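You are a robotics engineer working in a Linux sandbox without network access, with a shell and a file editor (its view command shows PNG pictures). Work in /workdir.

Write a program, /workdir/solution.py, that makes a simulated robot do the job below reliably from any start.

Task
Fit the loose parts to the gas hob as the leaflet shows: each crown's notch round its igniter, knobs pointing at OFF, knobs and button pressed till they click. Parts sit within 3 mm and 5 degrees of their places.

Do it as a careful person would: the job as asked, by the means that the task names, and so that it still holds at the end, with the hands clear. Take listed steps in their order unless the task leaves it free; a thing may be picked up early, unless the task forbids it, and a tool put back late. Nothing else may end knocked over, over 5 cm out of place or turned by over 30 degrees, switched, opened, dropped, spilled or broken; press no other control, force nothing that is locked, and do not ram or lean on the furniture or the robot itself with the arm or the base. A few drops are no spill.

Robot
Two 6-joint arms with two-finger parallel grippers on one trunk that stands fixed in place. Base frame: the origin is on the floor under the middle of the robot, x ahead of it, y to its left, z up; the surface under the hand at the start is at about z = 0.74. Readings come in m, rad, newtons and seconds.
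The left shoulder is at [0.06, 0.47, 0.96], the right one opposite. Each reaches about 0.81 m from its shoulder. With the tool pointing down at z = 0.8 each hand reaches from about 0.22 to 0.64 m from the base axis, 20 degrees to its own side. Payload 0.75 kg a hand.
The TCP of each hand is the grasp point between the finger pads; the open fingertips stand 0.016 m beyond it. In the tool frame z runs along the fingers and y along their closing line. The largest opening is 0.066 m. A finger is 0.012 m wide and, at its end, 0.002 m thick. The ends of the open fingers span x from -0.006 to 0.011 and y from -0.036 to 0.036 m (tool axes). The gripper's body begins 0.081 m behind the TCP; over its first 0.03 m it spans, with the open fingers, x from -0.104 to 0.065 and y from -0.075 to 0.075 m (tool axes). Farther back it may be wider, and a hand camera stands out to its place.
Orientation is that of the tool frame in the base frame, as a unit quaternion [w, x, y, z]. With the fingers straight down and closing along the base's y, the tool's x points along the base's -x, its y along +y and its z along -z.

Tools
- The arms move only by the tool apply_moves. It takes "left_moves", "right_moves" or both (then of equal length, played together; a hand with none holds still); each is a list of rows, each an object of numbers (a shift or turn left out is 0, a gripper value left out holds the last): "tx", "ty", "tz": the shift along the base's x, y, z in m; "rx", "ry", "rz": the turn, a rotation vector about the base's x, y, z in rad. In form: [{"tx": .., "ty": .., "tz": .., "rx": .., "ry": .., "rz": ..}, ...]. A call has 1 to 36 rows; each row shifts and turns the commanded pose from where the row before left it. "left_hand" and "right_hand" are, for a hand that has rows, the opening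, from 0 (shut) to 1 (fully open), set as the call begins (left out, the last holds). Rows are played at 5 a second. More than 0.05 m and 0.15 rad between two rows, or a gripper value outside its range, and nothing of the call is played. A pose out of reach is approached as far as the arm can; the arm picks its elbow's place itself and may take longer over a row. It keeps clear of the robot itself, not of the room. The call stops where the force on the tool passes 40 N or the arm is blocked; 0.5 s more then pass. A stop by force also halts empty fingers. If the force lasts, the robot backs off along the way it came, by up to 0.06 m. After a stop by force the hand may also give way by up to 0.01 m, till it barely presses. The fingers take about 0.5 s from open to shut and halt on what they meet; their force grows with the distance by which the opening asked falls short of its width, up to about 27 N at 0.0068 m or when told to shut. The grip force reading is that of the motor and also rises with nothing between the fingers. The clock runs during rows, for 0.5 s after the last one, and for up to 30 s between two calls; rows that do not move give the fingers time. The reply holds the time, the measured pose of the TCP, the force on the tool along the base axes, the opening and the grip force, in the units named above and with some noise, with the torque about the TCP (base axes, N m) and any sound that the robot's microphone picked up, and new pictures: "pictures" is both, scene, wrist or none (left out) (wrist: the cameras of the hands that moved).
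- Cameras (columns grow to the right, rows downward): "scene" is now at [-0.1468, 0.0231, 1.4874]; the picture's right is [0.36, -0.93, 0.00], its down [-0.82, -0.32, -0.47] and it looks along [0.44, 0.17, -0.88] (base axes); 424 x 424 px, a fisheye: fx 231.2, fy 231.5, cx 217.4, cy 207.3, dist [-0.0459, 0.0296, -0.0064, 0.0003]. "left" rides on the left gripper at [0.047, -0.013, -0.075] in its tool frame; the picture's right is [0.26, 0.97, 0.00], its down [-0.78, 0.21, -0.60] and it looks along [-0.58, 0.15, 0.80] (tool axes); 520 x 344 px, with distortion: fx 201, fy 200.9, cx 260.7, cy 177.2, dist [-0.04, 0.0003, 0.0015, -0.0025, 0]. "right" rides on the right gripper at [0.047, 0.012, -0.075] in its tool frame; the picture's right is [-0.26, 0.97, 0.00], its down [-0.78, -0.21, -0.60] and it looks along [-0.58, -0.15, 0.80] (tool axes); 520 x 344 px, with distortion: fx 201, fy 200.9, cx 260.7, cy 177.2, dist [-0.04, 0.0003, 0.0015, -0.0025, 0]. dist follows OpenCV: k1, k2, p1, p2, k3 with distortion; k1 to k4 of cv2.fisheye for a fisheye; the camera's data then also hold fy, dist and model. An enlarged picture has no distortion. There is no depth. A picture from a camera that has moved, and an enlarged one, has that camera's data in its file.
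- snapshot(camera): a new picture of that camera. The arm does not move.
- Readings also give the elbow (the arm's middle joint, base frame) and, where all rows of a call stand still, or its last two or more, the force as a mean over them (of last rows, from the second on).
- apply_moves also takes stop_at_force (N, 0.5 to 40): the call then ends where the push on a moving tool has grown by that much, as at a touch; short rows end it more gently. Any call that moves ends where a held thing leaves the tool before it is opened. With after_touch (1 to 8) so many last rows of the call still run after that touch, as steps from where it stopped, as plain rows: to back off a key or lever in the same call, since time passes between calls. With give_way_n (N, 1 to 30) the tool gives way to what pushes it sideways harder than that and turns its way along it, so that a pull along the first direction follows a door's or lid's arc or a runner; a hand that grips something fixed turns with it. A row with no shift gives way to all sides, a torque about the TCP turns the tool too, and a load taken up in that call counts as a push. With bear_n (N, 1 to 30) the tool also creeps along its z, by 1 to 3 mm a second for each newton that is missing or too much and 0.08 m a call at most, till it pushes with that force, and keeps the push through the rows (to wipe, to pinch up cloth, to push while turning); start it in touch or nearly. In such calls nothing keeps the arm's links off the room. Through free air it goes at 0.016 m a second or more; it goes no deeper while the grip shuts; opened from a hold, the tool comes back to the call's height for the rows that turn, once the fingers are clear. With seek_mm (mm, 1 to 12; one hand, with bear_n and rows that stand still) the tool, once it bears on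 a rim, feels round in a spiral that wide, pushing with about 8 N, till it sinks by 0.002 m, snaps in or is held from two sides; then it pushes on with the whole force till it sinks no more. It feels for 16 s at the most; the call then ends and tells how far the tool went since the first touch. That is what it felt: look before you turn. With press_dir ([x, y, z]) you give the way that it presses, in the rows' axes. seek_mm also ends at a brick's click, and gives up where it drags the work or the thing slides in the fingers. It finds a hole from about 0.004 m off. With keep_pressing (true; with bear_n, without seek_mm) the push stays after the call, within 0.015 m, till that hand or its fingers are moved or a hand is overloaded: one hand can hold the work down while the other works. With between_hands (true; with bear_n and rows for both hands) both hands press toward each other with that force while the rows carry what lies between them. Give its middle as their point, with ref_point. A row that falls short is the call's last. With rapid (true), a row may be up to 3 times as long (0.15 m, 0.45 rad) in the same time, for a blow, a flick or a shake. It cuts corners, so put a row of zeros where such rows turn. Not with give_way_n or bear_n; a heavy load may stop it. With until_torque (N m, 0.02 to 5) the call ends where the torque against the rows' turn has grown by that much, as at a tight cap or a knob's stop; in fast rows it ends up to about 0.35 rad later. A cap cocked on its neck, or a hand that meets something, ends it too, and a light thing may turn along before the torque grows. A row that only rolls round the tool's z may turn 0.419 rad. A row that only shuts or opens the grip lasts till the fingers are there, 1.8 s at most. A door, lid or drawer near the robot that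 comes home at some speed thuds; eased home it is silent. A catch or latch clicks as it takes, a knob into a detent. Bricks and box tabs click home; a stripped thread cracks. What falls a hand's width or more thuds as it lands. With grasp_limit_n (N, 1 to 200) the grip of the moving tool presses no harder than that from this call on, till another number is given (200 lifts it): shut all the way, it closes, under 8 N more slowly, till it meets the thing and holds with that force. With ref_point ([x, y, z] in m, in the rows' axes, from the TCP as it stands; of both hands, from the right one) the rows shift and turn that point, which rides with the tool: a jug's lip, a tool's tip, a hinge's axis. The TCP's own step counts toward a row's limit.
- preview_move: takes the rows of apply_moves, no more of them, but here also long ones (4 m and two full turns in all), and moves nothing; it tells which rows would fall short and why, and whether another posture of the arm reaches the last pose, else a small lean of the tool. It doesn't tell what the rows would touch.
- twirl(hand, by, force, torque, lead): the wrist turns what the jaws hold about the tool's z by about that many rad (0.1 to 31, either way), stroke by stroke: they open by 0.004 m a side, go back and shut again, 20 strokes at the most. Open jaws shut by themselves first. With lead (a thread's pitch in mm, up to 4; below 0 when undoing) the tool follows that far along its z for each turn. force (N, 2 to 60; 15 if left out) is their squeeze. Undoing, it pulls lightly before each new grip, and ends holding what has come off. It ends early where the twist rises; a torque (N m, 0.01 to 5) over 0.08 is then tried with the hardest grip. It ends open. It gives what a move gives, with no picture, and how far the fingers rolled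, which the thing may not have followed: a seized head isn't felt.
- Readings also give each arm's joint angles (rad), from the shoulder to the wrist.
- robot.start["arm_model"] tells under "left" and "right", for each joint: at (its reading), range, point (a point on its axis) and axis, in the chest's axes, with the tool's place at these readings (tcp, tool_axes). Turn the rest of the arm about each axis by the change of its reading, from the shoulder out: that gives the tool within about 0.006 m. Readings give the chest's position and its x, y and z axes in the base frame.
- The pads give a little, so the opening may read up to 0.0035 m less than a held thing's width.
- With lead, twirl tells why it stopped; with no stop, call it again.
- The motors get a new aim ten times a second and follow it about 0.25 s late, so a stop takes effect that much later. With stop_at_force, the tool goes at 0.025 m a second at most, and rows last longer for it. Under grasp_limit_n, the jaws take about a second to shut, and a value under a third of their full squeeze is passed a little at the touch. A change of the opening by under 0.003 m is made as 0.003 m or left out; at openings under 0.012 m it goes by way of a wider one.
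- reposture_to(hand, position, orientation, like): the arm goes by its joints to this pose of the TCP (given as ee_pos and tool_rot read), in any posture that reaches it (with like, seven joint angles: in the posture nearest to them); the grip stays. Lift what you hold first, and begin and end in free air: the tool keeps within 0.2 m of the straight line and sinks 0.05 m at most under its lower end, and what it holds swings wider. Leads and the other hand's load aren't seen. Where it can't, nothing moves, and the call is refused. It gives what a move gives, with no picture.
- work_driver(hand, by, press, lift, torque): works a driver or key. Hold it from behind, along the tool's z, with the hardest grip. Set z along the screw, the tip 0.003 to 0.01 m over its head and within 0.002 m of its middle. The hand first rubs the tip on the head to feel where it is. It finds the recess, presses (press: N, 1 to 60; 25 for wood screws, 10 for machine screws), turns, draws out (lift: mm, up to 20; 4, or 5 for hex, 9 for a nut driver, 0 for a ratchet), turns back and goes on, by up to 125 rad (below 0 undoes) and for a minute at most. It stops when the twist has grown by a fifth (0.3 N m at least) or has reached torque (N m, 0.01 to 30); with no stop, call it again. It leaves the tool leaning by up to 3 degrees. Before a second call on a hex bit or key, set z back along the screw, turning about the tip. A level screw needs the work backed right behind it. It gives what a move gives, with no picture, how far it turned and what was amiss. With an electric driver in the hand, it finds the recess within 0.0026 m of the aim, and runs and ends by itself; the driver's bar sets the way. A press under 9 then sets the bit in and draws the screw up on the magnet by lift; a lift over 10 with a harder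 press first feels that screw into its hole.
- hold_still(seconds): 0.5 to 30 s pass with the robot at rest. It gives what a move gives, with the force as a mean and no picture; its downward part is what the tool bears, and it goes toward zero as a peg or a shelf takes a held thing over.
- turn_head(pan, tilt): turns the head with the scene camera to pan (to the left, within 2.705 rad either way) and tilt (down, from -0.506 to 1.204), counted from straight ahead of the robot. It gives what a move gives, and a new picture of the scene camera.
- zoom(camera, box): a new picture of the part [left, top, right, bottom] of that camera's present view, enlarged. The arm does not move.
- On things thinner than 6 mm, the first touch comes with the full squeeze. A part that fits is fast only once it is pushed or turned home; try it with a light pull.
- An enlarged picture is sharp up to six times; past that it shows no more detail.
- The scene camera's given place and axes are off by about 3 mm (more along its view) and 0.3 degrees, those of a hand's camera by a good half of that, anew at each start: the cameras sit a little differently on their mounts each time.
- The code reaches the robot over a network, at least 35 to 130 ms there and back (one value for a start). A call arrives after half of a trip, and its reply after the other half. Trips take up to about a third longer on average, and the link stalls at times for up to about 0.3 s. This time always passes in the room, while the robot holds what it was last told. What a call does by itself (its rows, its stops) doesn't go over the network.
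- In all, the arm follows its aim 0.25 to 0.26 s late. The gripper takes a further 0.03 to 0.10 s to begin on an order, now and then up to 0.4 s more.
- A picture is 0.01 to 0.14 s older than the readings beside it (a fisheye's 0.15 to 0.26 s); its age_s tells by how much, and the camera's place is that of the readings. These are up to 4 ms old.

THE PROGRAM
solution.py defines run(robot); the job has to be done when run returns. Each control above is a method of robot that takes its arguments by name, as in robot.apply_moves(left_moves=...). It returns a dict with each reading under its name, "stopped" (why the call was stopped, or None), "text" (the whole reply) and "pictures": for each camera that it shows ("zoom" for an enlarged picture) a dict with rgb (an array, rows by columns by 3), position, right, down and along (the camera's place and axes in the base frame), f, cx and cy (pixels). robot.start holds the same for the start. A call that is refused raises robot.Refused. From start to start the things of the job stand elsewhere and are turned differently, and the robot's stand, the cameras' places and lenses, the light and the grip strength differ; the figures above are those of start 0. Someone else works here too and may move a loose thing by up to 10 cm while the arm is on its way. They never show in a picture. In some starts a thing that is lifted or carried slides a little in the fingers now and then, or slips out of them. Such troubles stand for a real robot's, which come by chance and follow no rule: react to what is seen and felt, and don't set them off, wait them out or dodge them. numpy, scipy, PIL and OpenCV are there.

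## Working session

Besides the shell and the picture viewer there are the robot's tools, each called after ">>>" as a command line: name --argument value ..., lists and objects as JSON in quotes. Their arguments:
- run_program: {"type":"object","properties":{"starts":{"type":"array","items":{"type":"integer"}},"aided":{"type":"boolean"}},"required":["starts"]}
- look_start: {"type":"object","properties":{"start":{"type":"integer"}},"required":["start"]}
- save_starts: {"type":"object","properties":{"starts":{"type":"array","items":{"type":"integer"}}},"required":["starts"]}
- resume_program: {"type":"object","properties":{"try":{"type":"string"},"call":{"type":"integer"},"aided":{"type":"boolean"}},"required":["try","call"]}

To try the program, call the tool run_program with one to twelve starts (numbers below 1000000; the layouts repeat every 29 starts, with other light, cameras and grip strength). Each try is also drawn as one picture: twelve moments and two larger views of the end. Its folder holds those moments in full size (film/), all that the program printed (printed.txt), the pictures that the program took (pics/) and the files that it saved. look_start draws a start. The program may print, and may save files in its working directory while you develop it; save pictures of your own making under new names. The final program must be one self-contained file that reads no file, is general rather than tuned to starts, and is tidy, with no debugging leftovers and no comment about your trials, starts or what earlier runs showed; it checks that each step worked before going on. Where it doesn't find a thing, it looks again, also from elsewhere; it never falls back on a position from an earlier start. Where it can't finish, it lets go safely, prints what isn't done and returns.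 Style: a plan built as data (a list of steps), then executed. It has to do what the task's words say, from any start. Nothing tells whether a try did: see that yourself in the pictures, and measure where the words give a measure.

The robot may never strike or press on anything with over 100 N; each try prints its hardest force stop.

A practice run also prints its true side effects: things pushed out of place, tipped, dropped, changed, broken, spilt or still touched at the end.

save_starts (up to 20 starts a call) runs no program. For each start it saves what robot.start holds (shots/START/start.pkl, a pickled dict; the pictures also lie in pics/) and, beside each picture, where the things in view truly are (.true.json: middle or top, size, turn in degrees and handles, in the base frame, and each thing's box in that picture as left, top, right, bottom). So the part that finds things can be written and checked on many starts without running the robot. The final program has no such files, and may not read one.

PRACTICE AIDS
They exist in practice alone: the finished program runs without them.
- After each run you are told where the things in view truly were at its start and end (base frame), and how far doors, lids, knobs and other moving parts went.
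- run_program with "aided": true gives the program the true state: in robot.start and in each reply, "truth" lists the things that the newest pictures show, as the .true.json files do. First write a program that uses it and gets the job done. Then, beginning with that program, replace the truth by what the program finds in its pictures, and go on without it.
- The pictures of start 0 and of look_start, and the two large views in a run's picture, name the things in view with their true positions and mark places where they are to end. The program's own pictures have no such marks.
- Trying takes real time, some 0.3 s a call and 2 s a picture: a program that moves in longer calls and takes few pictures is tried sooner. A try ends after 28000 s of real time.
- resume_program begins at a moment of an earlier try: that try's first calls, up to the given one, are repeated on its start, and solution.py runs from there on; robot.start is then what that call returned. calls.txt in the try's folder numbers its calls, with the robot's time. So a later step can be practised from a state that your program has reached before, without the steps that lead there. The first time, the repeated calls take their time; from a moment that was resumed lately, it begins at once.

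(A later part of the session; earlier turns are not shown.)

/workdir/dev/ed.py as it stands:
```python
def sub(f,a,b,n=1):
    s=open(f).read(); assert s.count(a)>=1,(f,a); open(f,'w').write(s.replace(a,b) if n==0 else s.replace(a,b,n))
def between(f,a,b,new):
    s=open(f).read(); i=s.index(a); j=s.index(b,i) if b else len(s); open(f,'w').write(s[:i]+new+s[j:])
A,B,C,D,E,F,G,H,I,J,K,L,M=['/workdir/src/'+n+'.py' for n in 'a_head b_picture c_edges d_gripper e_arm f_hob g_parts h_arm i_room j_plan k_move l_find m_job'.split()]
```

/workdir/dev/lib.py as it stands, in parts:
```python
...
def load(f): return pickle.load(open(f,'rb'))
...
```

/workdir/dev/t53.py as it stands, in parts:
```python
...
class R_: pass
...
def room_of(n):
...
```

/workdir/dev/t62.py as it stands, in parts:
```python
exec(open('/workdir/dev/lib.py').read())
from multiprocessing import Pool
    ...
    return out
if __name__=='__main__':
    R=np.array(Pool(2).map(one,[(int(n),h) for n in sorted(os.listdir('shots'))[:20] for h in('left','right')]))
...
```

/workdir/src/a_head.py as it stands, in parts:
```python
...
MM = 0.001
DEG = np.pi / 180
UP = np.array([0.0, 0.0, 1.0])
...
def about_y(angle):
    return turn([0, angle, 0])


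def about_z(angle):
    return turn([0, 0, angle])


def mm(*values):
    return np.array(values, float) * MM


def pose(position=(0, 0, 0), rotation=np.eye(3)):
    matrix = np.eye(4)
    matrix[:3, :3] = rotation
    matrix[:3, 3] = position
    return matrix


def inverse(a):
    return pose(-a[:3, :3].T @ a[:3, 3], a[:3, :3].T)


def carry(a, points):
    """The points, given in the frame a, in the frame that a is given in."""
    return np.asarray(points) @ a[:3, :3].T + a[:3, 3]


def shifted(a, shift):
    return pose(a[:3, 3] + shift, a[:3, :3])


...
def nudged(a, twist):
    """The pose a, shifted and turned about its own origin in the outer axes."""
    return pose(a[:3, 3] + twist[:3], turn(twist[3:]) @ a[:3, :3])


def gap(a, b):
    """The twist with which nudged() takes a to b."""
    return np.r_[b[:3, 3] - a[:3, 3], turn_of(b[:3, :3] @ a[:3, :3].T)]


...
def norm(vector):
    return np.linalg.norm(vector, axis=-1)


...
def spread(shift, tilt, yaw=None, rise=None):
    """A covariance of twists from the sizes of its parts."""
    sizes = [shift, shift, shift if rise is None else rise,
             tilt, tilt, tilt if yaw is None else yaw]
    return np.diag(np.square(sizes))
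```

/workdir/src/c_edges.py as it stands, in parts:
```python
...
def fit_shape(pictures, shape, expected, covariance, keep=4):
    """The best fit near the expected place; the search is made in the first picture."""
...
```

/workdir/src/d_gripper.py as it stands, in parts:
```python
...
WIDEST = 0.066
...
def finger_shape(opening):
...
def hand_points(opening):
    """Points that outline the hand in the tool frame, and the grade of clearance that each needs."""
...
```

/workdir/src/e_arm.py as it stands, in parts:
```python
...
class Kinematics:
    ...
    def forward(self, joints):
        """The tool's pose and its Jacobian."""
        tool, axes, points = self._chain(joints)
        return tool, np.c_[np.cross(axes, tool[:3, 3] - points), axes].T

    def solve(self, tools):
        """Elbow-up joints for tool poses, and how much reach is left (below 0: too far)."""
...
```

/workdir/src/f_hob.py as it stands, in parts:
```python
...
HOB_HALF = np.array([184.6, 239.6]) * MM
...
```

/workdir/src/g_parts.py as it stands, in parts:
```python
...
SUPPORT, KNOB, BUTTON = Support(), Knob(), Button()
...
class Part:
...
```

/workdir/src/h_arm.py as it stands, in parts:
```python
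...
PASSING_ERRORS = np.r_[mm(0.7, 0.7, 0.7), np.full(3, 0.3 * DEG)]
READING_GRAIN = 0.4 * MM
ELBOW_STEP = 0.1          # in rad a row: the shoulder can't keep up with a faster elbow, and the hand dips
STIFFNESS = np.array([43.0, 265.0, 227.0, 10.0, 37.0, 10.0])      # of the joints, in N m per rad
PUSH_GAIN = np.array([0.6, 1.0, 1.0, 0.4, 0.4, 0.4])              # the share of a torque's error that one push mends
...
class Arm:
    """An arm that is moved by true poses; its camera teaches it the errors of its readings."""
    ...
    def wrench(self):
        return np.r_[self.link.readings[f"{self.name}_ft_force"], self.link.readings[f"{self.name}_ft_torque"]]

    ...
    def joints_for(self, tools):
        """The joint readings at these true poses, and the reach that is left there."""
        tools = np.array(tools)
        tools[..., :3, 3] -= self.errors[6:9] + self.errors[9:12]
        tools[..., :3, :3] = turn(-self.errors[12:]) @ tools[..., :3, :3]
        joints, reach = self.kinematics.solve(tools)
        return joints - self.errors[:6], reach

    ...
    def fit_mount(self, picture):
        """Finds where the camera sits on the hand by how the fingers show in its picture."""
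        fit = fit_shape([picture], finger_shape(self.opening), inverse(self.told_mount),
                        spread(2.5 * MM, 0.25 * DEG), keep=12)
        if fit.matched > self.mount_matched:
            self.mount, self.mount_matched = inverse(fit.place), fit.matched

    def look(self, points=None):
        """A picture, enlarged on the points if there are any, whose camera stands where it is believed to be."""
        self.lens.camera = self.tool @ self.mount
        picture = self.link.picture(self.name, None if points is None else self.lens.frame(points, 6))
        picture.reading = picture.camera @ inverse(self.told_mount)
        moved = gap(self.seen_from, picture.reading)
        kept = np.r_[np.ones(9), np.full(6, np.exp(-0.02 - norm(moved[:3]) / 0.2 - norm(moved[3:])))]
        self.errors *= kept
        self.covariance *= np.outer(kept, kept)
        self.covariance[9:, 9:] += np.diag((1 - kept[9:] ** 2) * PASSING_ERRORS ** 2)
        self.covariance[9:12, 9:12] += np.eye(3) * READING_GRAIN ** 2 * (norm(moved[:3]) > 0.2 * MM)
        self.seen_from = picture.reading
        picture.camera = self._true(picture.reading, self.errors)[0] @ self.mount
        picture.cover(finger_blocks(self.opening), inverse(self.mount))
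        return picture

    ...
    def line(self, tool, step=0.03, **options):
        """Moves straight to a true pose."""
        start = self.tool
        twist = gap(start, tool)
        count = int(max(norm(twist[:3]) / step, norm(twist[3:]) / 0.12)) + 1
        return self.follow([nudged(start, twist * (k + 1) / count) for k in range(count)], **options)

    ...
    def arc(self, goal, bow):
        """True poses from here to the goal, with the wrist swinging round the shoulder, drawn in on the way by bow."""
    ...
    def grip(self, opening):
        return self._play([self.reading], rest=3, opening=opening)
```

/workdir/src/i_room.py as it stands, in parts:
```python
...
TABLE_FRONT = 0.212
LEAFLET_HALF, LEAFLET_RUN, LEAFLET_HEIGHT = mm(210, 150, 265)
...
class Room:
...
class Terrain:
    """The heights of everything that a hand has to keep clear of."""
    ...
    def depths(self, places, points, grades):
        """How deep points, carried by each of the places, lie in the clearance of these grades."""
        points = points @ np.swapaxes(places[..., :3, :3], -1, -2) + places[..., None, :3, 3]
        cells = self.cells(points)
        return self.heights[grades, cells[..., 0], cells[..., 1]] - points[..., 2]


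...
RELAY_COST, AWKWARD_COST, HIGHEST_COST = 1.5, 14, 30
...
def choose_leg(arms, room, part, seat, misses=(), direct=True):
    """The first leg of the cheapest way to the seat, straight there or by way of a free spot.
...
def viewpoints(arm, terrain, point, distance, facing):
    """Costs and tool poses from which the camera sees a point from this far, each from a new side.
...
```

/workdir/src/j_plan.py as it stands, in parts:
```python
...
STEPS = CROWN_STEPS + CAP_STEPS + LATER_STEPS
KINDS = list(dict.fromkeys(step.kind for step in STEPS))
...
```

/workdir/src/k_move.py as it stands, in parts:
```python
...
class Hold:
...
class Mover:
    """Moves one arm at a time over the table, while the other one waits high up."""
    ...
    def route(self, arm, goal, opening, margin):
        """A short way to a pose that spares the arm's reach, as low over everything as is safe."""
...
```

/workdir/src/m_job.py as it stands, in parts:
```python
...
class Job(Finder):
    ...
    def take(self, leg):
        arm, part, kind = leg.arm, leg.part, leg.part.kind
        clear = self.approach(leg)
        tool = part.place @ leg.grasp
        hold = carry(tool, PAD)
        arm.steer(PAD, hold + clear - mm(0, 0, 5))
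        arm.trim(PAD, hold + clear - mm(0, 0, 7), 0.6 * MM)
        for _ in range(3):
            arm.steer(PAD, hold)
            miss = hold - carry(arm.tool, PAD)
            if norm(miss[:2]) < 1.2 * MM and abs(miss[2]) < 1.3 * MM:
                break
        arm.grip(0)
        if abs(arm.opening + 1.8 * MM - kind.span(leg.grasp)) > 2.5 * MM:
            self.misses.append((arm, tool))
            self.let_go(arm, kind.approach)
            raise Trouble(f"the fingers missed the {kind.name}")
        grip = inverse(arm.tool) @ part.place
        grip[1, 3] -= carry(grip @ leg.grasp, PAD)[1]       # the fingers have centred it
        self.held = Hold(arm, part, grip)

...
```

```bash
cd /workdir; python3 - <<'E'
exec(open('dev/ed.py').read())
between(H,"        fit = fit_shape([picture], finger_shape(self.opening), inverse(self.told_mount),","    def look(self",'''        for farther in mm(0, -6, 6):
            expected = shifted(inverse(self.told_mount), [0, 0, farther])
            fit = fit_shape([picture], finger_shape(self.opening), expected, MOUNT_DOUBT, keep=12)
            if fit.matched > self.mount_matched:
                self.mount, self.mount_matched = inverse(fit.place), fit.matched

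''')
sub(H,"READING_GRAIN = 0.4 * MM\n","READING_GRAIN = 0.4 * MM\nMOUNT_DOUBT = spread(2.5 * MM, 0.25 * DEG, rise=5 * MM)           # a camera's place is least sure along its view\n")
sub(M,'''            if norm(miss[:2]) < 1.2 * MM and abs(miss[2]) < 1.3 * MM:
                break
        arm.grip(0)
''','''            if norm(miss[:2]) < 1.2 * MM and abs(miss[2]) < 1.3 * MM:
                break
            if miss[2] < 0 and arm.wrench[2] > 12:          # the fingers stand on something
                arm.line(shifted(arm.tool, MM * UP))
                break
        arm.grip(0)
''')
E
sed -n '556,566p' runs/044_start127/calls.txt | cut -c1-700; grep -E " HOB | part pan" runs/044_start127/log.txt | cut -c1-150; ls runs/044_start127/film
```

```text
556 927.2 s apply_moves
557 928.7 s apply_moves
558 930.1 s apply_moves
559 931.3 s apply_moves
560 932.8 s apply_moves
561 934.4 s apply_moves
562 936.1 s apply_moves
563 937.4 s apply_moves
564 938.6 s apply_moves
565 941.4 s apply_moves
566 942.6 s apply_moves
  68  HOB [0.4462 0.4011 0.7855] -0.16 None leaflet [238.9 30.6 -45.5 0.0 0.0 1.6] [(array([ 0.002,  0.003,  0.002, -0.002, -0.015, -0.026,  0.004,  0
  68  part pan support [-84.6 378.1 -38.0 0.0 -0.1 24.5] False
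  68  part pan support [-66.1 591.4 -39.8 0.1 -0.0 39.5] False
  68  part pan support [240.2 454.9 -45.5 0.0 0.0 -23.7] True
00_0s.png
01_38s.png
02_97s.png
03_152s.png
04_234s.png
05_364s.png
06_501s.png
07_766s.png
08_899s.png
09_1050s.png
10_1292s.png
11_1465s.png
```

```bash
cd /workdir; for r in $(ls -d runs/*_start{11,40,69,98} 2>/dev/null); do echo $r; grep -A14 -E "LEG left pan support from \[2[34][0-9]" $r/log.txt 2>/dev/null | grep -v "fit\|MEASURE\|settle" | sed -E 's/ +/ /g' | cut -c1-170 | head -0;  awk '/LEG left pan support from \[2[34][0-9]/{f=1;print} f&&/grip 0.0|line|STOPPED|cross/{print} f&&/HELD/{exit}' $r/log.txt 2>/dev/null | sed -E 's/ +/ /g' | cut -c1-170; done; cat src/e_arm.py
```

```text
runs/016_start11
 395 LEG left pan support from [242.3 452.3 -43.0 0.0 0.0 -23.4] to [-61.2 -344.0 -43.0 -0.0 -0.0 -90.0] relay cost 113.1 tilt 40 q [-0.37 1.16 0.68 -0.64 0.89 1.13]
 396 cross left [0.646 0.776 0.845] miss [-0.4 0.9 -3.2 0.2 0.2 -0.5]
 406 grip 0.0 -> 5.7 [-1.2 -0.5 -2.7 0.1 0.6 0.2]
 407 line [-4.2 -1.8 -21.8 -0.8 1.5 -0.2] F [ 32. 12. -16.] n 1
 408 STOPPED apply_moves stopped in row 4 (left hand): the force on the tool passed its limit at 40 N (the readings are from after the stop); the commanded pose is now th
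 409 line [-0.1 -0.0 -0.2 -0.0 -0.0 -0.0] F [ 5. 2. -3.] n 1
 411 line [0.9 0.3 -4.4 -0.1 0.2 0.2] F [ 1. 1. -7.] n 1
 411 LEG left pan support from [244.1 451.4 -43.0 0.0 0.0 -23.4] to [-61.2 -344.0 -43.0 -0.0 -0.0 -90.0] relay cost 117.3 tilt 40 q [-0.37 1.17 0.66 -0.63 0.9 1.12]
 412 cross left [0.648 0.775 0.845] miss [8.2 28.7 95.9 -0.5 1.9 0.0]
 426 grip 0.0 -> 5.7 [0.0 -0.1 -0.4 -0.1 0.1 -0.0]
 427 line [-3.9 -1.2 -15.4 -0.6 1.3 0.2] F [ 2. 1. -11.] n 1
 428 STOPPED apply_moves stopped in row 5 (left hand): the force on the tool passed its limit at 40 N (the readings are from after the stop); the commanded pose is now th
 429 line [-0.5 -0.1 -1.3 0.0 0.0 -0.2] F [ 7. 3. -1.] n 1
 431 line [-0.7 0.5 -5.3 0.1 0.3 0.1] F [-0. 0. -6.] n 1
 431 LEG left pan support from [232.4 445.0 -43.0 0.0 0.0 -23.4] to [-61.2 -344.0 -43.0 -0.0 -0.0 -90.0] relay cost 77.0 tilt 32 q [-0.4 1.16 0.61 -0.45 1. 0.97]
 432 cross left [0.639 0.775 0.85 ] miss [2.0 -0.6 6.6 0.1 -0.1 0.0]
 434 cross left [0.616 0.823 0.897] miss [-0.3 0.3 -1.4 -0.9 3.3 1.3]
 436 cross left [0.624 0.773 0.853] miss [-0.5 -2.7 -2.4 -3.1 2.6 -0.3]
 450 grip 0.0 -> 5.7 [1.0 -0.1 1.3 0.1 -0.2 -0.1]
 451 line [3.2 1.8 5.6 0.2 -0.3 0.3] F [ 4. 2. -9.] n 1
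 452 STOPPED apply_moves stopped in row 9 (left hand): the force on the tool passed its limit at 40 N (the readings are from after the stop); the commanded pose is now th
 453 line [-0.6 2.3 0.6 0.0 -0.2 0.3] F [-23. -7. -5.] n 1
 455 line [-0.5 0.6 -5.7 0.1 0.4 0.0] F [-13. -5. -1.] n 1
 456 cross left [0.614 0.754 0.841] miss [36.8 -57.8 133.4 -20.7 11.1 -6.2]
 458 cross left [0.592 0.828 0.897] miss [-2.9 -2.5 -1.8 -0.3 2.7 0.5]
 461 cross left [ 0.281 -0.051 0.825] miss [-1.0 2.7 -5.2 2.6 1.2 -0.3]
 470 grip 0.0 -> 34.7 [0.2 -0.2 -0.4 -0.1 -0.1 0.2]
 471 line [-1.4 1.8 -5.3 0.6 0.3 -0.2] F [-0. -2. -6.] n 1
 472 cross left [0.305 0.207 0.847] miss [2.1 -4.2 12.5 -0.4 -1.1 -0.1]
 491 line [0.0 -0.1 0.2 -0.0 0.0 -0.0] F [-2. 0. 2.] n 1
 493 line [0.0 1.6 -2.1 0.4 0.0 0.0] F [ 0. 0. -8.] n 1
 494 cross left [0.302 0.213 0.876] miss [-0.1 -1.5 0.5 -0.1 -0.1 -0.4]
 497 cross left [0.27 0.47 1.08] miss [1.7 -3.9 5.1 0.5 -0.8 -0.0]
 498 cross right [ 0.289 -0.178 0.825] miss [-1.8 -2.8 -2.4 -0.5 0.3 0.1]
 509 grip 0.0 -> 34.7 [0.2 -0.2 -0.3 -0.1 -0.2 0.1]
 510 line [0.2 0.5 -2.2 -0.2 0.2 -0.1] F [-0. -0. -7.] n 1
 511 cross right [0.28 0.004 0.789] miss [0.7 -0.9 -2.3 -0.3 1.3 0.2]
 519 line [0.1 0.1 0.0 -0.1 -0.1 0.1] F [1. 1. 6.] n 1
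 521 line [-0.2 -0.0 -3.0 -0.3 0.1 0.0] F [ 2. 3. -7.] n 1
 522 cross right [ 0.27 -0.47 1.08] miss [2.0 7.7 13.5 -0.6 -1.4 0.1]
 523 cross left [ 0.278 -0.002 0.825] miss [-2.6 2.0 -5.7 0.8 1.1 0.0]
 535 grip 0.0 -> 34.7 [0.1 -0.3 -0.1 -0.1 -0.0 -0.0]
 536 line [-1.0 1.5 -3.8 0.5 0.2 0.0] F [ 0. -0. -7.] n 1
 537 cross left [0.305 0.261 0.845] miss [0.4 -4.3 9.7 0.9 -0.9 0.0]
 557 line [-0.2 -0.1 0.2 -0.0 0.0 0.0] F [-5. 4. 5.] n 1
 559 line [-0.8 0.1 -3.2 0.2 0.3 0.1] F [-1. 1. -7.] n 1
 560 cross left [0.305 0.26 0.874] miss [0.3 -0.2 0.4 -0.0 0.1 -0.2]
 563 cross left [0.27 0.47 1.08] miss [3.0 -3.8 2.4 0.6 -0.9 0.1]
 564 cross right [ 0.562 -0.201 0.825] miss [-3.8 0.9 -7.2 -0.4 0.9 0.2]
 578 grip 0.0 -> 34.7 [0.2 -0.1 0.8 -0.1 -0.1 0.2]
 579 line [-0.8 -0.5 -3.9 -0.1 0.3 -0.0] F [ 4. 2. -7.] n 1
 580 cross right [0.28 0.023 0.789] miss [0.3 -1.2 3.6 0.3 1.2 0.5]
 586 line [0.1 0.2 0.0 0.1 -0.1 -0.0] F [-4. -8. 4.] n 1
 588 line [0.7 0.3 -3.7 -0.2 -0.0 -0.1] F [ 1. 2. -7.] n 1
 589 cross right [ 0.27 -0.47 1.08] miss [4.2 7.4 14.8 -1.2 -1.7 -0.1]
 590 cross left [0.278 0.018 0.825] miss [-2.8 3.2 -5.0 0.8 0.9 -0.0]
 594 cross left [0.309 0.042 0.905] miss [4.1 0.6 -2.4 2.7 1.1 -0.3]
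 596 cross left [0.278 0.02 0.825] miss [1.8 -4.2 14.9 1.0 1.9 -0.2]
 607 grip 0.0 -> 34.7 [0.4 -0.5 -0.2 -0.3 0.0 0.0]
 608 line [-0.9 1.6 -4.5 0.6 0.3 0.0] F [-0. -1. -6.] n 1
 609 cross left [0.306 0.316 0.847] miss [0.3 -4.3 10.1 0.9 -0.8 -0.1]
 623 line [-0.1 -0.1 0.1 -0.2 -0.0 0.1] F [ 2. -1. 5.] n 1
 625 line [-4.4 2.0 -3.9 0.3 0.7 -0.3] F [-0. 1. -7.] n 1
 626 cross left [0.301 0.317 0.875] miss [0.5 -0.9 -0.3 0.0 -0.0 -0.1]
 629 cross left [0.509 0.056 0.82 ] miss [0.0 -0.1 -6.1 0.7 2.3 0.0]
 632 cross left [0.511 0.078 0.905] miss [3.1 1.0 -9.6 0.2 1.7 0.1]
 633 cross left [0.534 0.072 0.82 ] miss [-0.1 1.7 3.0 0.5 -0.3 0.1]
 645 grip 0.0 -> 16.6 [-0.7 -0.8 -0.1 -0.3 0.2 -0.1]
 646 line [-0.9 1.4 -5.5 0.4 0.3 -0.1] F [ 4. -3. -8.] n 1
 647 cross left [0.388 0.203 0.84 ] miss [4.5 -3.6 13.1 3.0 2.4 0.5]
 664 line [-0.0 0.0 0.0 -0.1 -0.1 0.1] F [ 9. -8. 8.] n 1
 666 line [-1.0 1.6 -3.6 0.3 0.1 -0.1] F [ 0. -0. -7.] n 1
 667 cross left [0.389 0.194 0.869] miss [0.1 -0.7 -0.3 0.1 0.1 -0.2]
 670 cross left [0.27 0.47 1.08] miss [2.5 -3.4 9.9 0.7 -1.0 0.1]
 671 cross right [ 0.27 -0.47 1.08] miss [1.5 -0.8 -0.9 -0.2 0.4 -0.1]
runs/021_start40
 560 LEG left pan support from [241.7 453.9 -45.5 0.0 0.0 -23.5] to [-65.5 -360.0 -45.5 -0.0 -0.0 -90.0] relay cost 8.8 tilt 47 q [-0.35 1.13 0.81 -0.86 0.79 1.34]
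 561 cross left [0.647 0.766 0.841] miss [-2.4 -2.1 -11.6 0.0 1.7 0.2]
 576 grip 0.0 -> 5.7 [-0.2 0.7 1.0 0.2 -0.1 0.2]
 577 STOPPED apply_moves stopped in row 3 (left hand): the force on the tool passed its limit at 40 N (the readings are from after the stop); the commanded pose is now th
 577 line [-5.1 -1.8 -27.1 -1.1 2.1 -0.1] F [ 2. 1. -2.] n 1
 578 line [-0.0 -0.0 -0.1 0.0 0.0 -0.1] F [ 1. 1. -0.] n 1
 580 line [-1.2 -0.8 -6.2 -0.3 0.7 0.1] F [12. 5. -7.] n 1
 580 LEG left pan support from [244.0 452.4 -45.5 0.0 0.0 -23.5] to [-65.5 -360.0 -45.5 -0.0 -0.0 -90.0] relay cost 9.0 tilt 47 q [-0.35 1.14 0.79 -0.85 0.8 1.33]
 581 cross left [0.65 0.764 0.841] miss [2.7 -2.3 2.2 0.0 0.0 -0.4]
 591 grip 0.0 -> 5.7 [-0.9 -0.2 -0.1 -0.4 0.2 0.2]
 592 line [-5.4 -1.9 -25.0 -0.7 2.1 0.1] F [ 27. 10. -18.] n 1
 593 line [0.0 -0.1 0.5 -0.0 -0.1 0.1] F [ 26. 9. -19.] n 1
 595 line [0.6 0.1 -1.5 -0.0 0.2 -0.1] F [ 1. 0. -7.] n 1
 595 LEG left pan support from [240.2 449.9 -45.5 0.0 0.0 -23.7] to [-65.5 -360.0 -45.5 -0.0 -0.0 -90.0] relay cost 8.7 tilt 47 q [-0.35 1.11 0.84 -0.87 0.78 1.36]
 596 cross left [0.646 0.762 0.841] miss [4.1 -3.3 6.8 0.2 -0.6 -0.4]
 608 grip 0.0 -> 5.7 [-0.2 0.2 -1.4 0.1 0.0 0.1]
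 609 line [-1.6 -0.9 -10.5 -0.5 1.1 0.3] F [ 22. 8. -12.] n 1
 610 cross left [0.321 0.038 0.827] miss [0.9 12.7 13.5 0.4 -0.9 0.1]
runs/029_start69
 501 LEG left pan support from [240.1 455.5 -45.5 0.0 0.0 -23.7] to [-65.5 -340.0 -45.5 -0.0 -0.0 -90.0] relay cost 8.7 tilt 47 q [-0.36 1.12 0.82 -0.86 0.78 1.35]
 502 cross left [0.647 0.768 0.841] miss [-7.0 -0.8 -9.8 -0.3 1.1 0.3]
 517 grip 0.0 -> 5.8 [0.0 -0.2 -0.4 -0.1 0.1 -0.0]
 518 line [-4.3 -2.1 -24.1 -1.1 2.2 0.1] F [ 14. 5. -16.] n 1
 519 STOPPED apply_moves stopped in row 2 (left hand): the force on the tool passed its limit at 40 N (the readings are from after the stop); the commanded pose is now th
 519 line [6.6 2.5 -27.1 -1.5 2.3 0.3] F [-20. -7. 0.] n 1
 520 line [-1.9 0.2 -11.9 -0.4 0.5 0.2] F [ 22. 7. -10.] n 1
 521 cross left [0.32 0.059 0.828] miss [3.0 9.9 13.1 0.7 -1.2 -0.2]
runs/037_start98
 496 LEG left pan support from [242.9 452.3 -45.5 0.0 0.0 -23.4] to [-65.5 -340.0 -45.5 -0.0 -0.0 -90.0] relay cost 8.8 tilt 47 q [-0.35 1.13 0.8 -0.86 0.79 1.34]
 497 cross left [0.653 0.769 0.841] miss [-5.8 0.3 -10.2 0.0 0.9 0.2]
 512 grip 0.0 -> 5.7 [-0.2 -0.4 -1.2 0.0 0.1 0.2]
 513 line [-1.5 -0.9 -14.1 -0.8 1.3 -0.1] F [ 16. 5. -11.] n 1
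 514 STOPPED apply_moves stopped in row 4 (left hand): the force on the tool passed its limit at 40 N (the readings are from after the stop); the commanded pose is now th
 515 STOPPED apply_moves stopped in row 4 (left hand): the force on the tool passed its limit at 40 N (the readings are from after the stop); the commanded pose is now th
 516 STOPPED apply_moves stopped in row 4 (left hand): the force on the tool passed its limit at 40 N (the readings are from after the stop); the commanded pose is now th
 517 grip 0.0 -> 5.5 [0.1 0.8 0.5 0.0 0.0 -0.1]
 518 line [-0.7 1.7 -10.2 0.0 0.7 -0.4] F [ 16. 5. -10.] n 1
 519 STOPPED apply_moves stopped in row 4 (left hand): the force on the tool passed its limit at 55 N (the readings are from after the stop); the commanded pose is now th
 520 STOPPED apply_moves stopped in row 5 (left hand): the force on the tool passed its limit at 40 N (the readings are from after the stop); the commanded pose is now th
 521 cross left [0.567 0.773 0.846] miss [0.5 0.8 3.3 -0.0 -0.2 0.3]
 529 line [0.8 1.1 0.2 0.2 -0.3 -0.4] F [4. 1. 1.] n 1
 531 line [2.8 1.5 -0.0 0.2 0.1 -0.1] F [-0. 0. -7.] n 1
 532 cross left [0.528 0.81 0.9 ] miss [4.7 1.9 10.3 -0.5 2.7 1.3]
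 534 cross left [0.567 0.78 0.855] miss [-0.9 -2.2 -4.3 -1.9 1.4 -0.2]
 551 grip 0.0 -> 5.7 [0.1 -0.4 0.4 -0.1 0.1 -0.3]
 552 line [-1.3 -0.6 -8.5 -0.4 0.7 0.3] F [ 1. 1. -11.] n 1
 553 cross left [0.514 0.569 0.889] miss [6.8 5.6 16.8 -3.3 0.8 -0.1]
runs/038_start98
# ------------------------------------------------------------- kinematics

TURNING = [0, 1, 3, 4, 5, 6]


class Kinematics:
    """A six-joint arm with a spherical wrist, from the robot's own description."""

    def __init__(self, model, chest):
        self.limits = np.array(model["range"])[TURNING]
        self.axes = unit(np.array(model["axis"], float)[TURNING])
        self.points = np.array(model["point"])[TURNING] + chest
        self.tool = pose(np.array(model["tcp"]) + chest,
                         Rotation.from_matrix(np.array(model["tool_axes"]).T).as_matrix())
        self.tool, self.axes, self.points = self._chain(-np.array(model["at"])[TURNING])
        self.signs = np.sign(self.axes.sum(axis=1))
        self.shoulder = self.points[1]
        self.upper = (self.points[2] - self.shoulder)[[0, 2]]
        self.forearm = self.points[4, 2] - self.points[2, 2]
        self.hand = self.tool[2, 3] - self.points[4, 2]

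    def _chain(self, joints):
        frame, axes, points = np.eye(4), [], []
        for axis, point, rotation in zip(self.axes, self.points, turn(self.axes * joints[:, None])):
            axes.append(frame[:3, :3] @ axis)
            points.append(carry(frame, point))
            frame = frame @ pose(point - rotation @ point, rotation)
        return frame @ self.tool, np.array(axes), np.array(points)

    def forward(self, joints):
        """The tool's pose and its Jacobian."""
        tool, axes, points = self._chain(joints)
        return tool, np.c_[np.cross(axes, tool[:3, 3] - points), axes].T

    def solve(self, tools):
        """Elbow-up joints for tool poses, and how much reach is left (below 0: too far)."""
        rotations = tools[..., :3, :3] @ self.tool[:3, :3].T
        wrist = tools[..., :3, 3] - self.hand * rotations[..., 2] - self.shoulder
        waist = np.arctan2(wrist[..., 1], wrist[..., 0])
        upper, span = norm(self.upper), norm(wrist)
        cosine = (span ** 2 - upper ** 2 - self.forearm ** 2) / (2 * upper * self.forearm)
        bend = np.arccos(np.clip(cosine, -1, 1))
        slope = (np.arctan2(norm(wrist[..., :2]), wrist[..., 2])
                 - np.arctan2(self.forearm * np.sin(bend), upper + self.forearm * np.cos(bend)))
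        offset = np.arctan2(*self.upper)
        forearm = Rotation.from_euler("ZY", np.stack([waist, slope + bend], axis=-1)).as_matrix()
        m = np.swapaxes(forearm, -1, -2) @ rotations
        joints = np.stack([waist, slope - offset, bend + offset,
                           np.arctan2(m[..., 1, 2], m[..., 0, 2]),
                           np.arccos(np.clip(m[..., 2, 2], -1, 1)),
                           np.arctan2(m[..., 2, 1], -m[..., 2, 0])], axis=-1)
        return joints * self.signs, upper + self.forearm - span
```

```bash
cd /workdir; cat > dev/t63.py <<'E'
exec(open('/workdir/dev/lib.py').read())
import types
s=load('shots/11/start.pkl')
fake=types.SimpleNamespace(start=s,Refused=Exception)
m=Mover(fake); arm=m.arms[0]
hob=pose([0.4462,0.4011,0.7855]); m.room=Room(hob,hob@pose(mm(238.9,30.6,-45.5),about_z(1.6*DEG)))
for x,y,a in((242.6,452.3,-23.5),):
    m.room.parts.append(Part(SUPPORT,hob@pose(mm(x,y,-45.5),about_z(a*DEG)),turn_known=True))
part=m.room.parts[0]; arm.errors[:9]=[0.002,0.003,0.002,-0.002,-0.015,-0.026,0.004,0,0]
leg=choose_leg(m.arms,m.room,part,hob@STEPS[8].seat); print(leg.cost,leg.final,leg.goal[:3,3])
def put(t):
    r=arm.kinematics.forward(arm.joints_for(t)[0])[0]; x,y,z,w=Rotation.from_matrix(r[:3,:3]).as_quat()
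    m.link.readings=dict(s,left_ee_pos=r[:3,3],left_tool_rot=[w,x,y,z],left_grip_width=0.0055)
t=part.place@leg.grasp; print('pick',arm.joints_for(t))
put(shifted(t,mm(-3,-1,11.5))); m.held=Hold(arm,part,inverse(leg.grasp))
goal=shifted(leg.goal@leg.grasp,37*MM*UP)
R=np.array(m.route(arm,goal,0.0055,6*MM)); q,reach=arm.joints_for(R); last=arm.joints
for a,b,c in zip(R[:12],q,reach):
    J=arm.kinematics.forward(b)[1]; tau=np.sign(b-last)*np.array([0.003*43,0.026*0.65*265,0.004*227,0,0,0]); last=b
    print(a[:3,3].round(3),b.round(2),(c/MM).round(1),np.linalg.solve(J.T,-tau)[:3].round(0))
E
python3 dev/t63.py
```

```text
8.933007165676432 False [0.3807 0.0411 0.74  ]
pick (array([-0.3496,  1.1319,  0.7907, -0.8503,  0.7976,  1.3315]), np.float64(0.026757278357930958))
[0.663 0.8   0.826] [-0.35  1.05  0.84 -0.82  0.82  1.29] 30.9 [31. 11. -8.]
[0.664 0.764 0.826] [-0.3   0.98  0.97 -0.88  0.79  1.38] 45.4 [26.  8. -8.]
[0.662 0.729 0.826] [-0.24  0.92  1.09 -0.93  0.76  1.46] 59.8 [23.  6. -8.]
[0.659 0.695 0.906] [-0.19  0.75  1.15 -0.84  0.85  1.34] 67.6 [23.  5. -5.]
[0.655 0.663 0.907] [-0.14  0.69  1.24 -0.87  0.83  1.4 ] 81.2 [21.  3. -5.]
[0.649 0.631 0.908] [-0.08  0.65  1.33 -0.9   0.82  1.45] 94.3 [20.  2. -5.]
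[0.642 0.6   0.909] [-0.03  0.6   1.4  -0.93  0.82  1.5 ] 106.9 [19.  1. -6.]
[0.634 0.571 0.91 ] [ 0.03  0.56  1.47 -0.95  0.81  1.54] 118.9 [19. -0. -6.]
[0.625 0.543 0.91 ] [ 0.08  0.53  1.53 -0.98  0.81  1.58] 130.3 [18. -1. -6.]
[0.616 0.516 0.911] [ 0.13  0.49  1.59 -0.99  0.81  1.62] 140.8 [17. -2. -6.]
[0.606 0.49  0.911] [ 0.19  0.47  1.64 -1.01  0.81  1.66] 150.7 [17. -3. -7.]
[0.596 0.464 0.911] [ 0.24  0.44  1.68 -1.03  0.81  1.69] 159.7 [16. -4. -7.]
```

```bash
cd /workdir; cat >> dev/t63.py <<'E'
points=np.vstack([hand_points(0.0055)[0],carry(m.held.grip,np.vstack(part.kind.blocks))]); T=Terrain(m.room,without=part)
print('chosen: depth g0',(T.depths(R,points,0).max(-1)/MM).round(0))
for bow in mm(0,40,100):
    tools=arm.arc(goal,bow); print(bow,len(tools),(T.depths(tools,points,3).max(-1)/MM).round(0))
E
python3 dev/t63.py | tail -8
```

```text
[0.616 0.516 0.911] [ 0.13  0.49  1.59 -0.99  0.81  1.62] 140.8 [17. -2. -6.]
[0.606 0.49  0.911] [ 0.19  0.47  1.64 -1.01  0.81  1.66] 150.7 [17. -3. -7.]
[0.596 0.464 0.911] [ 0.24  0.44  1.68 -1.03  0.81  1.69] 159.7 [16. -4. -7.]
chosen: depth g0 [ -33.  -33.  -33. -114.  -44.   13.   10.   -3.  -16.  -34.  -50.  -65.  -59.  -44.  -44.  -44.  -44.  -44.  -37.  -28.  -37.  -44.  -37.  -37.  -28.  -44.  -19.  -19.
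  -19.  -65.  -65.  -36.  -36.]
0.0 32 [ 16.  16.  32.  33. 197. 247. 259. 259. 257. 251. 242. 229. 216. 203. 183. 159. 136. 112.  82.  55.  39.  38.  37.  36.  36.  27.  27.  26.  25.  -7.  -8.  -9.]
0.04 32 [ 16.  16.  18.  15. 172. 212. 220. 214. 204. 194. 183. 170. 153. 137. 120. 100.  77.  53.  41.  40.  48.  47.  46.  54.  36.  27.  27.  26.  25.  24.  -8.  -9.]
0.1 32 [ 16.  16.  15.  14. 139. 159. 156. 143. 130. 111.  95.  78.  62.  45.  36.  36.  35.  41.  49.  57.  57.  38.  37.  54.  53.  27.  27.  26.  25.  24.  -8.  -9.]
```

```bash
cd /workdir; cat dev/t53.py | head -50; ls shots/11/pics; python3 -c "
import json; d=json.load(open('/workdir/shots/11/pics/000_scene.true.json')); print(type(d), str(d)[:700])"
```

```text
import sys,json; argv=sys.argv; sys.argv=['x']
exec(open('/workdir/dev/t41.py').read())
class R_: pass
def arms_of(n):
    r=R_(); r.start=load(f'/workdir/shots/{n}/start.pkl'); l=Link(r); return [Arm(l,h) for h in ('left','right')]
def room_of(n):
    runs=[r for r in glob.glob('runs/03[5679]_start*') if int(r.split('start')[-1])%29==n]
    s=scans(os.path.basename(runs[0]))[-1]
    T={}
    for f in glob.glob(f'shots/{n}/pics/*.true.json'):
        for t in json.load(open(f))['things']: T[t['name'],round(t['centre'][0],2),round(t['centre'][1],2)]=t
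    hob=[t for t in T.values() if t['name']=='gas hob'][0]['centre']; H=pose([hob[0],hob[1],TABLE+HOB_HEIGHT])
    room=Room(H,upright(H@inverse(s['hob'])@s['leaflet'],TABLE))
    for t in T.values():
        for k in KINDS:
            if TN[k.name]==t['name']: room.parts.append(Part(k,pose([*t['centre'][:2],TABLE],about_z(t['yaw']*DEG)),True))
    return room
if __name__=='x' and len(argv)>2:
  rng=np.random.default_rng(int(argv[1])); out=[]
  for n in range(int(argv[1]),29,2):
    arms,room=arms_of(n),room_of(n)
    for part in room.parts:
        home=part.place; step=[s for s in STEPS if s.kind is part.kind][0]
        for rep in range(int(argv[2])):
            for _ in range(50):
                a=rng.uniform(0,2*np.pi); p=shifted(home,rng.uniform(0.05,0.1)*about_z(a)[:,0]); c=p[:3,3]; r=part.kind.radius
                loc=np.abs(carry(inverse(room.hob),c)[:2])-(HOB_HALF-OVERHANG*(part.kind is not SUPPORT))
                lf=carry(inverse(room.leaflet),c)
                if norm(np.maximum(loc,0))>r+0.003 and c[0]>TABLE_FRONT+r and not(lf[0]>-r and abs(lf[1])<LEAFLET_HALF+r) and all(norm((c-o.place[:3,3])[:2])>r+o.kind.radius+0.003 for o in room.parts if o is not part): break
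            part.place=p
            terrain=Terrain(room,without=part)
            pick=min(grasp_costs(arm,part.kind,p,terrain,part.kind.approach).min() for arm in arms)
            drag=choose_drag(arms,room,part).cost if pick>20 and part.kind is not SUPPORT else np.inf
            out.append((n,part.kind.name,home[:3,3],c,carry(inverse(room.hob),c),[norm((c-a.kinematics.shoulder)[:2]) for a in arms],pick,drag))
        part.place=home
  pickle.dump(out,open(f'/tmp/mc{argv[1]}.pkl','wb'))
000_left.json
000_left.png
000_left.true.json
000_right.json
000_right.png
000_right.true.json
000_scene.json
000_scene.png
000_scene.true.json
<class 'dict'> {'time_s': 0.0, 'things': [{'name': 'medium burner crown', 'centre': [0.616, 0.102, 0.751], 'size': [0.073, 0.073, 0.023], 'yaw': 174.0, 'tilt': 0, 'foot_top_z': [0.74, 0.763], 'box': [236, 238, 252, 251]}, {'name': 'medium burner cap', 'centre': [0.386, -0.2, 0.746], 'size': [0.062, 0.062, 0.012], 'yaw': -30.0, 'tilt': 0, 'foot_top_z': [0.74, 0.752], 'box': [298, 289, 314, 304]}, {'name': 'pan support', 'centre': [0.362, 0.788, 0.763], 'size': [0.143, 0.143, 0.046], 'yaw': -110.0, 'tilt': 0, 'foot_top_z': [0.74, 0.786], 'box': [80, 233, 108, 263]}, {'name': 'medium burner crown', 'centre': [0.309, 0.034, 0.751], 'size': [0.073, 0.073, 0.023], 'yaw': -149.0, 'tilt': 0, 'foot_top_z': [0.74, 0
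```

```bash
cd /workdir; cat > dev/t64.py <<'E'
"""collects route problems (start, goal, held, room) from a perfect pass through every layout"""
import sys,copy; argv0=sys.argv; sys.argv=['x']; __name__='y'
exec(open('/workdir/dev/t53.py').read())
def put(m,arm,t,opening=None):
    r=arm.kinematics.forward(arm.joints_for(t)[0])[0]; x,y,z,w=Rotation.from_matrix(r[:3,:3]).as_quat(); h=arm.name
    m.link.readings={**m.link.readings,h+'_ee_pos':r[:3,3],h+'_tool_rot':[w,x,y,z]}
    if opening is not None: m.link.readings[h+'_grip_width']=opening
def mover(n):
    r=R_(); r.start=load(f'/workdir/shots/{n}/start.pkl'); Arm.fit_mount=lambda *a:None; return Mover(r)
def moved(room,part,rng):
    home=part.place
    for _ in range(50):
        a=rng.uniform(0,2*np.pi); p=shifted(home,rng.uniform(0.05,0.1)*about_z(a)[:,0]); c=p[:3,3]; r=part.kind.radius
        loc=np.abs(carry(inverse(room.hob),c)[:2])-HOB_HALF; lf=carry(inverse(room.leaflet),c)
        if norm(np.maximum(loc,0))>r+0.003 and c[0]>TABLE_FRONT+r and not(lf[0]>-r and abs(lf[1])<LEAFLET_HALF+r) and all(norm((c-o.place[:3,3])[:2])>r+o.kind.radius+0.003 for o in room.parts if o is not part): return p
    return home
if len(argv0)>1:
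  out=[]; rng=np.random.default_rng(int(argv0[1]))
  for n in range(int(argv0[1]),29,2):
   for stir in (0,1):
    m=mover(n); m.room=room=room_of(n); at={a:a.home for a in m.arms}
    if stir:
        for p in room.parts: p.place=moved(room,p,rng)
    def go(arm,goal,opening,held=None,tag=''):
        for a in m.arms:
            if a is not arm and at[a] is not a.home: rec(a,a.home,WIDEST,None,'park')
        rec(arm,goal,opening,held,tag)
    def rec(arm,goal,opening,held,tag):
        out.append(dict(n=n,stir=stir,tag=tag,arm=m.arms.index(arm),start=at[arm],goal=goal,opening=opening,hob=room.hob,leaflet=room.leaflet,parts=[(KINDS.index(p.kind),p.place) for p in room.parts],held=held)); at[arm]=goal
    def view(part,slant):
        T=Terrain(room); V=[(c+0.3*(at[a] is a.home),a,t) for a in m.arms for c,t in viewpoints(a,T,part.top,0.135+part.kind.radius,about_y(-slant)@UP)]
        if V: _,a,t=min(V,key=lambda v:v[0]); go(a,t,WIDEST,None,'view')
    for step in STEPS:
        free=[p for p in room.parts if p.kind is step.kind and not p.step]
        if not free: continue
        part=min(free,key=lambda p:choose_leg(m.arms,room,p,room.hob@step.seat).cost); part.step=step
        if part.kind.period: view(part,0)
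        for _ in range(3):
            leg=choose_leg(m.arms,room,part,room.hob@step.seat)
            if leg.cost>HIGHEST_COST: break
            t=part.place@leg.grasp
            go(leg.arm,shifted(t@pose([0,0,-0.05]),mm(0,0,15)),part.kind.approach,None,'approach '+part.kind.name)
            at[leg.arm]=shifted(t,mm(0,0,15))
            go(leg.arm,shifted(leg.goal@leg.grasp,((step.entry if leg.final else 12*MM)+25*MM)*UP),part.kind.width,(room.parts.index(part),inverse(leg.grasp)),'carry '+part.kind.name)
            part.place=leg.goal; at[leg.arm]=shifted(leg.goal@leg.grasp,mm(0,0,27))
            if leg.final: view(part,0.35); break
  pickle.dump(out,open(f'/tmp/routes{argv0[1]}.pkl','wb'))
E
export OMP_NUM_THREADS=1; (timeout 570 python3 dev/t64.py 0 & timeout 570 python3 dev/t64.py 1; wait); ls -la /tmp/routes*
```

```text
ls: cannot access '/tmp/routes*': No such file or directory
```

```bash
cd /workdir; export OMP_NUM_THREADS=1 OPENBLAS_NUM_THREADS=1; (nohup python3 dev/t64.py 0 >/tmp/a0.txt 2>&1 & nohup python3 dev/t64.py 1 >/tmp/a1.txt 2>&1; wait); ls -la /tmp/routes*; cat /tmp/a0.txt
```

```text
Still running in the background as job /tmp/bash_jobs.1000/94ec77a420f7 (pid 15816).
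```

```bash
cd /workdir; ls -la /tmp/routes*; cat /tmp/a0.txt /tmp/a1.txt; cat > dev/t65.py <<'E'
"""judges Mover.route on the collected problems: t65.py label"""
import sys; label=sys.argv[1]; only=sys.argv[2:]; sys.argv=['x']
exec(open('/workdir/dev/t64.py').read()); __name__='__main__'
from multiprocessing import Pool
P=load('/tmp/routes0.pkl')+load('/tmp/routes1.pkl'); MV={}
_T=Terrain
def one(i):
    global Terrain
    p=P[i]; m=MV.get(p['n']) or MV.setdefault(p['n'],mover(p['n'])); arm=m.arms[p['arm']]
    m.room=Room(p['hob'],p['leaflet'],[Part(KINDS[k],pl,True) for k,pl in p['parts']]); put(m,arm,p['start'],p['opening'])
    points=hand_points(p['opening'])[0]; part=None; m.held=None
    if p['held']:
        part=m.room.parts[p['held'][0]]; m.held=Hold(arm,part,p['held'][1]); points=np.vstack([points,carry(m.held.grip,np.vstack(part.kind.blocks))])
    T=_T(m.room,without=part); Terrain=lambda *a,**k:T
    R=[p['start'],*m.route(arm,p['goal'],p['opening'],6*MM)]
    fine=np.array([nudged(a,gap(a,b)*s) for a,b in zip(R,R[1:]) for s in(0.33,0.67,1)])
    d=T.depths(fine,points,0).max(-1); d2=T.depths(fine,points,2).max(-1); e2=T.depths(np.array([R[0],R[-1]]),points,2).max()
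    q,reach=arm.joints_for(np.array(R)); lim=arm.kinematics.limits
    return d.max(),d2.max()-max(e2,0),reach[1:-1].min(),norm(np.diff(np.array(R)[:,:3,3],axis=0)).sum(),np.minimum(q-lim[:,0],lim[:,1]-q)[1:-1].min(),np.abs(np.diff(q,axis=0)).max()
I=[i for i,p in enumerate(P) if not only or any(o in p['tag'] for o in only)]
X=np.array(Pool(2).map(one,I,50)); pickle.dump((I,X),open(f'/tmp/j_{label}.pkl','wb'))
print(len(X),'overlap g0>0',(X[:,0]>0).sum(),'g2>0',(X[:,1]>0.001).sum(),'reach<20',(X[:,2]<0.02).sum(),'length %.3f'%X[:,3].mean(),'limits<0',(X[:,4]<0).sum(),'jump>.5',(X[:,5]>0.5).sum())
for i,x in sorted(zip(I,X),key=lambda t:-t[1][1])[:14]: p=P[i]; print(i,p['n'],p['stir'],p['tag'],p['arm'],p['start'][:3,3].round(2),p['goal'][:3,3].round(2),(x[:3]/MM).round(0),x[3:].round(2))
E
export OMP_NUM_THREADS=1 OPENBLAS_NUM_THREADS=1; time timeout 570 python3 dev/t65.py old
```

```text
-rw-r--r-- 1 agent agent 1154068 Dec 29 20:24 /tmp/routes0.pkl
-rw-r--r-- 1 agent agent 1050198 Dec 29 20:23 /tmp/routes1.pkl
4312 overlap g0>0 2 g2>0 3 reach<20 8 length 0.341 limits<0 0 jump>.5 2
3084 11 1 carry pan support 0 [0.62 0.91 0.81] [0.32 0.06 0.83] [ 82. 102.  34.] [1.1  0.18 0.31]
3510 17 1 carry medium crown 0 [0.32 0.07 0.78] [0.48 0.5  0.86] [-26.  14. 120.] [0.52 0.64 0.14]
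1095 14 1 carry small crown 0 [0.49 0.02 0.78] [0.36 0.36 0.86] [-19.  14.  15.] [0.41 0.19 0.19]
865 10 1 park 1 [0.3  0.05 0.83] [ 0.27 -0.47  1.08] [-14.  -5.  67.] [0.62 0.46 0.1 ]
1605 20 1 park 1 [0.35 0.05 0.83] [ 0.27 -0.47  1.08] [-14.  -5.  49.] [0.63 0.38 0.11]
2900 9 0 view 0 [0.31 0.21 0.84] [0.31 0.22 0.88] [-22.  -5. 203.] [0.05 0.89 0.1 ]
518 6 1 carry small cap 1 [ 0.3  -0.16  0.77] [0.28 0.   0.8 ] [-20.  -6.  85.] [0.18 0.44 0.13]
495 6 0 approach knob 0 [0.29 0.04 0.79] [0.29 0.04 0.82] [-19.  -7. 112.] [0.09 0.55 0.16]
108 0 1 carry small cap 1 [ 0.42 -0.15  0.77] [0.28 0.02 0.8 ] [-19.  -7.  87.] [0.28 0.49 0.1 ]
1391 18 1 carry medium crown 0 [0.34 0.03 0.78] [0.53 0.55 0.86] [-19.  -7.  79.] [0.6  0.44 0.09]
2217 28 1 carry medium cap 1 [ 0.51 -0.17  0.77] [0.29 0.   0.8 ] [-22.  -8.  89.] [0.31 0.46 0.06]
2500 3 1 carry medium cap 1 [ 0.46 -0.07  0.77] [ 0.31 -0.02  0.8 ] [-23.  -9.  70.] [0.18 0.4  0.05]
399 4 1 carry small cap 1 [ 0.43 -0.41  0.77] [0.39 0.03 0.84] [-21.  -9.  53.] [0.48 0.4  0.16]
4245 27 1 carry medium crown 0 [ 0.33 -0.03  0.78] [0.53 0.44 0.86] [-19.  -9.  54.] [0.55 0.34 0.13]
real	2m29.327s
user	4m12.501s
sys	0m13.044s
```

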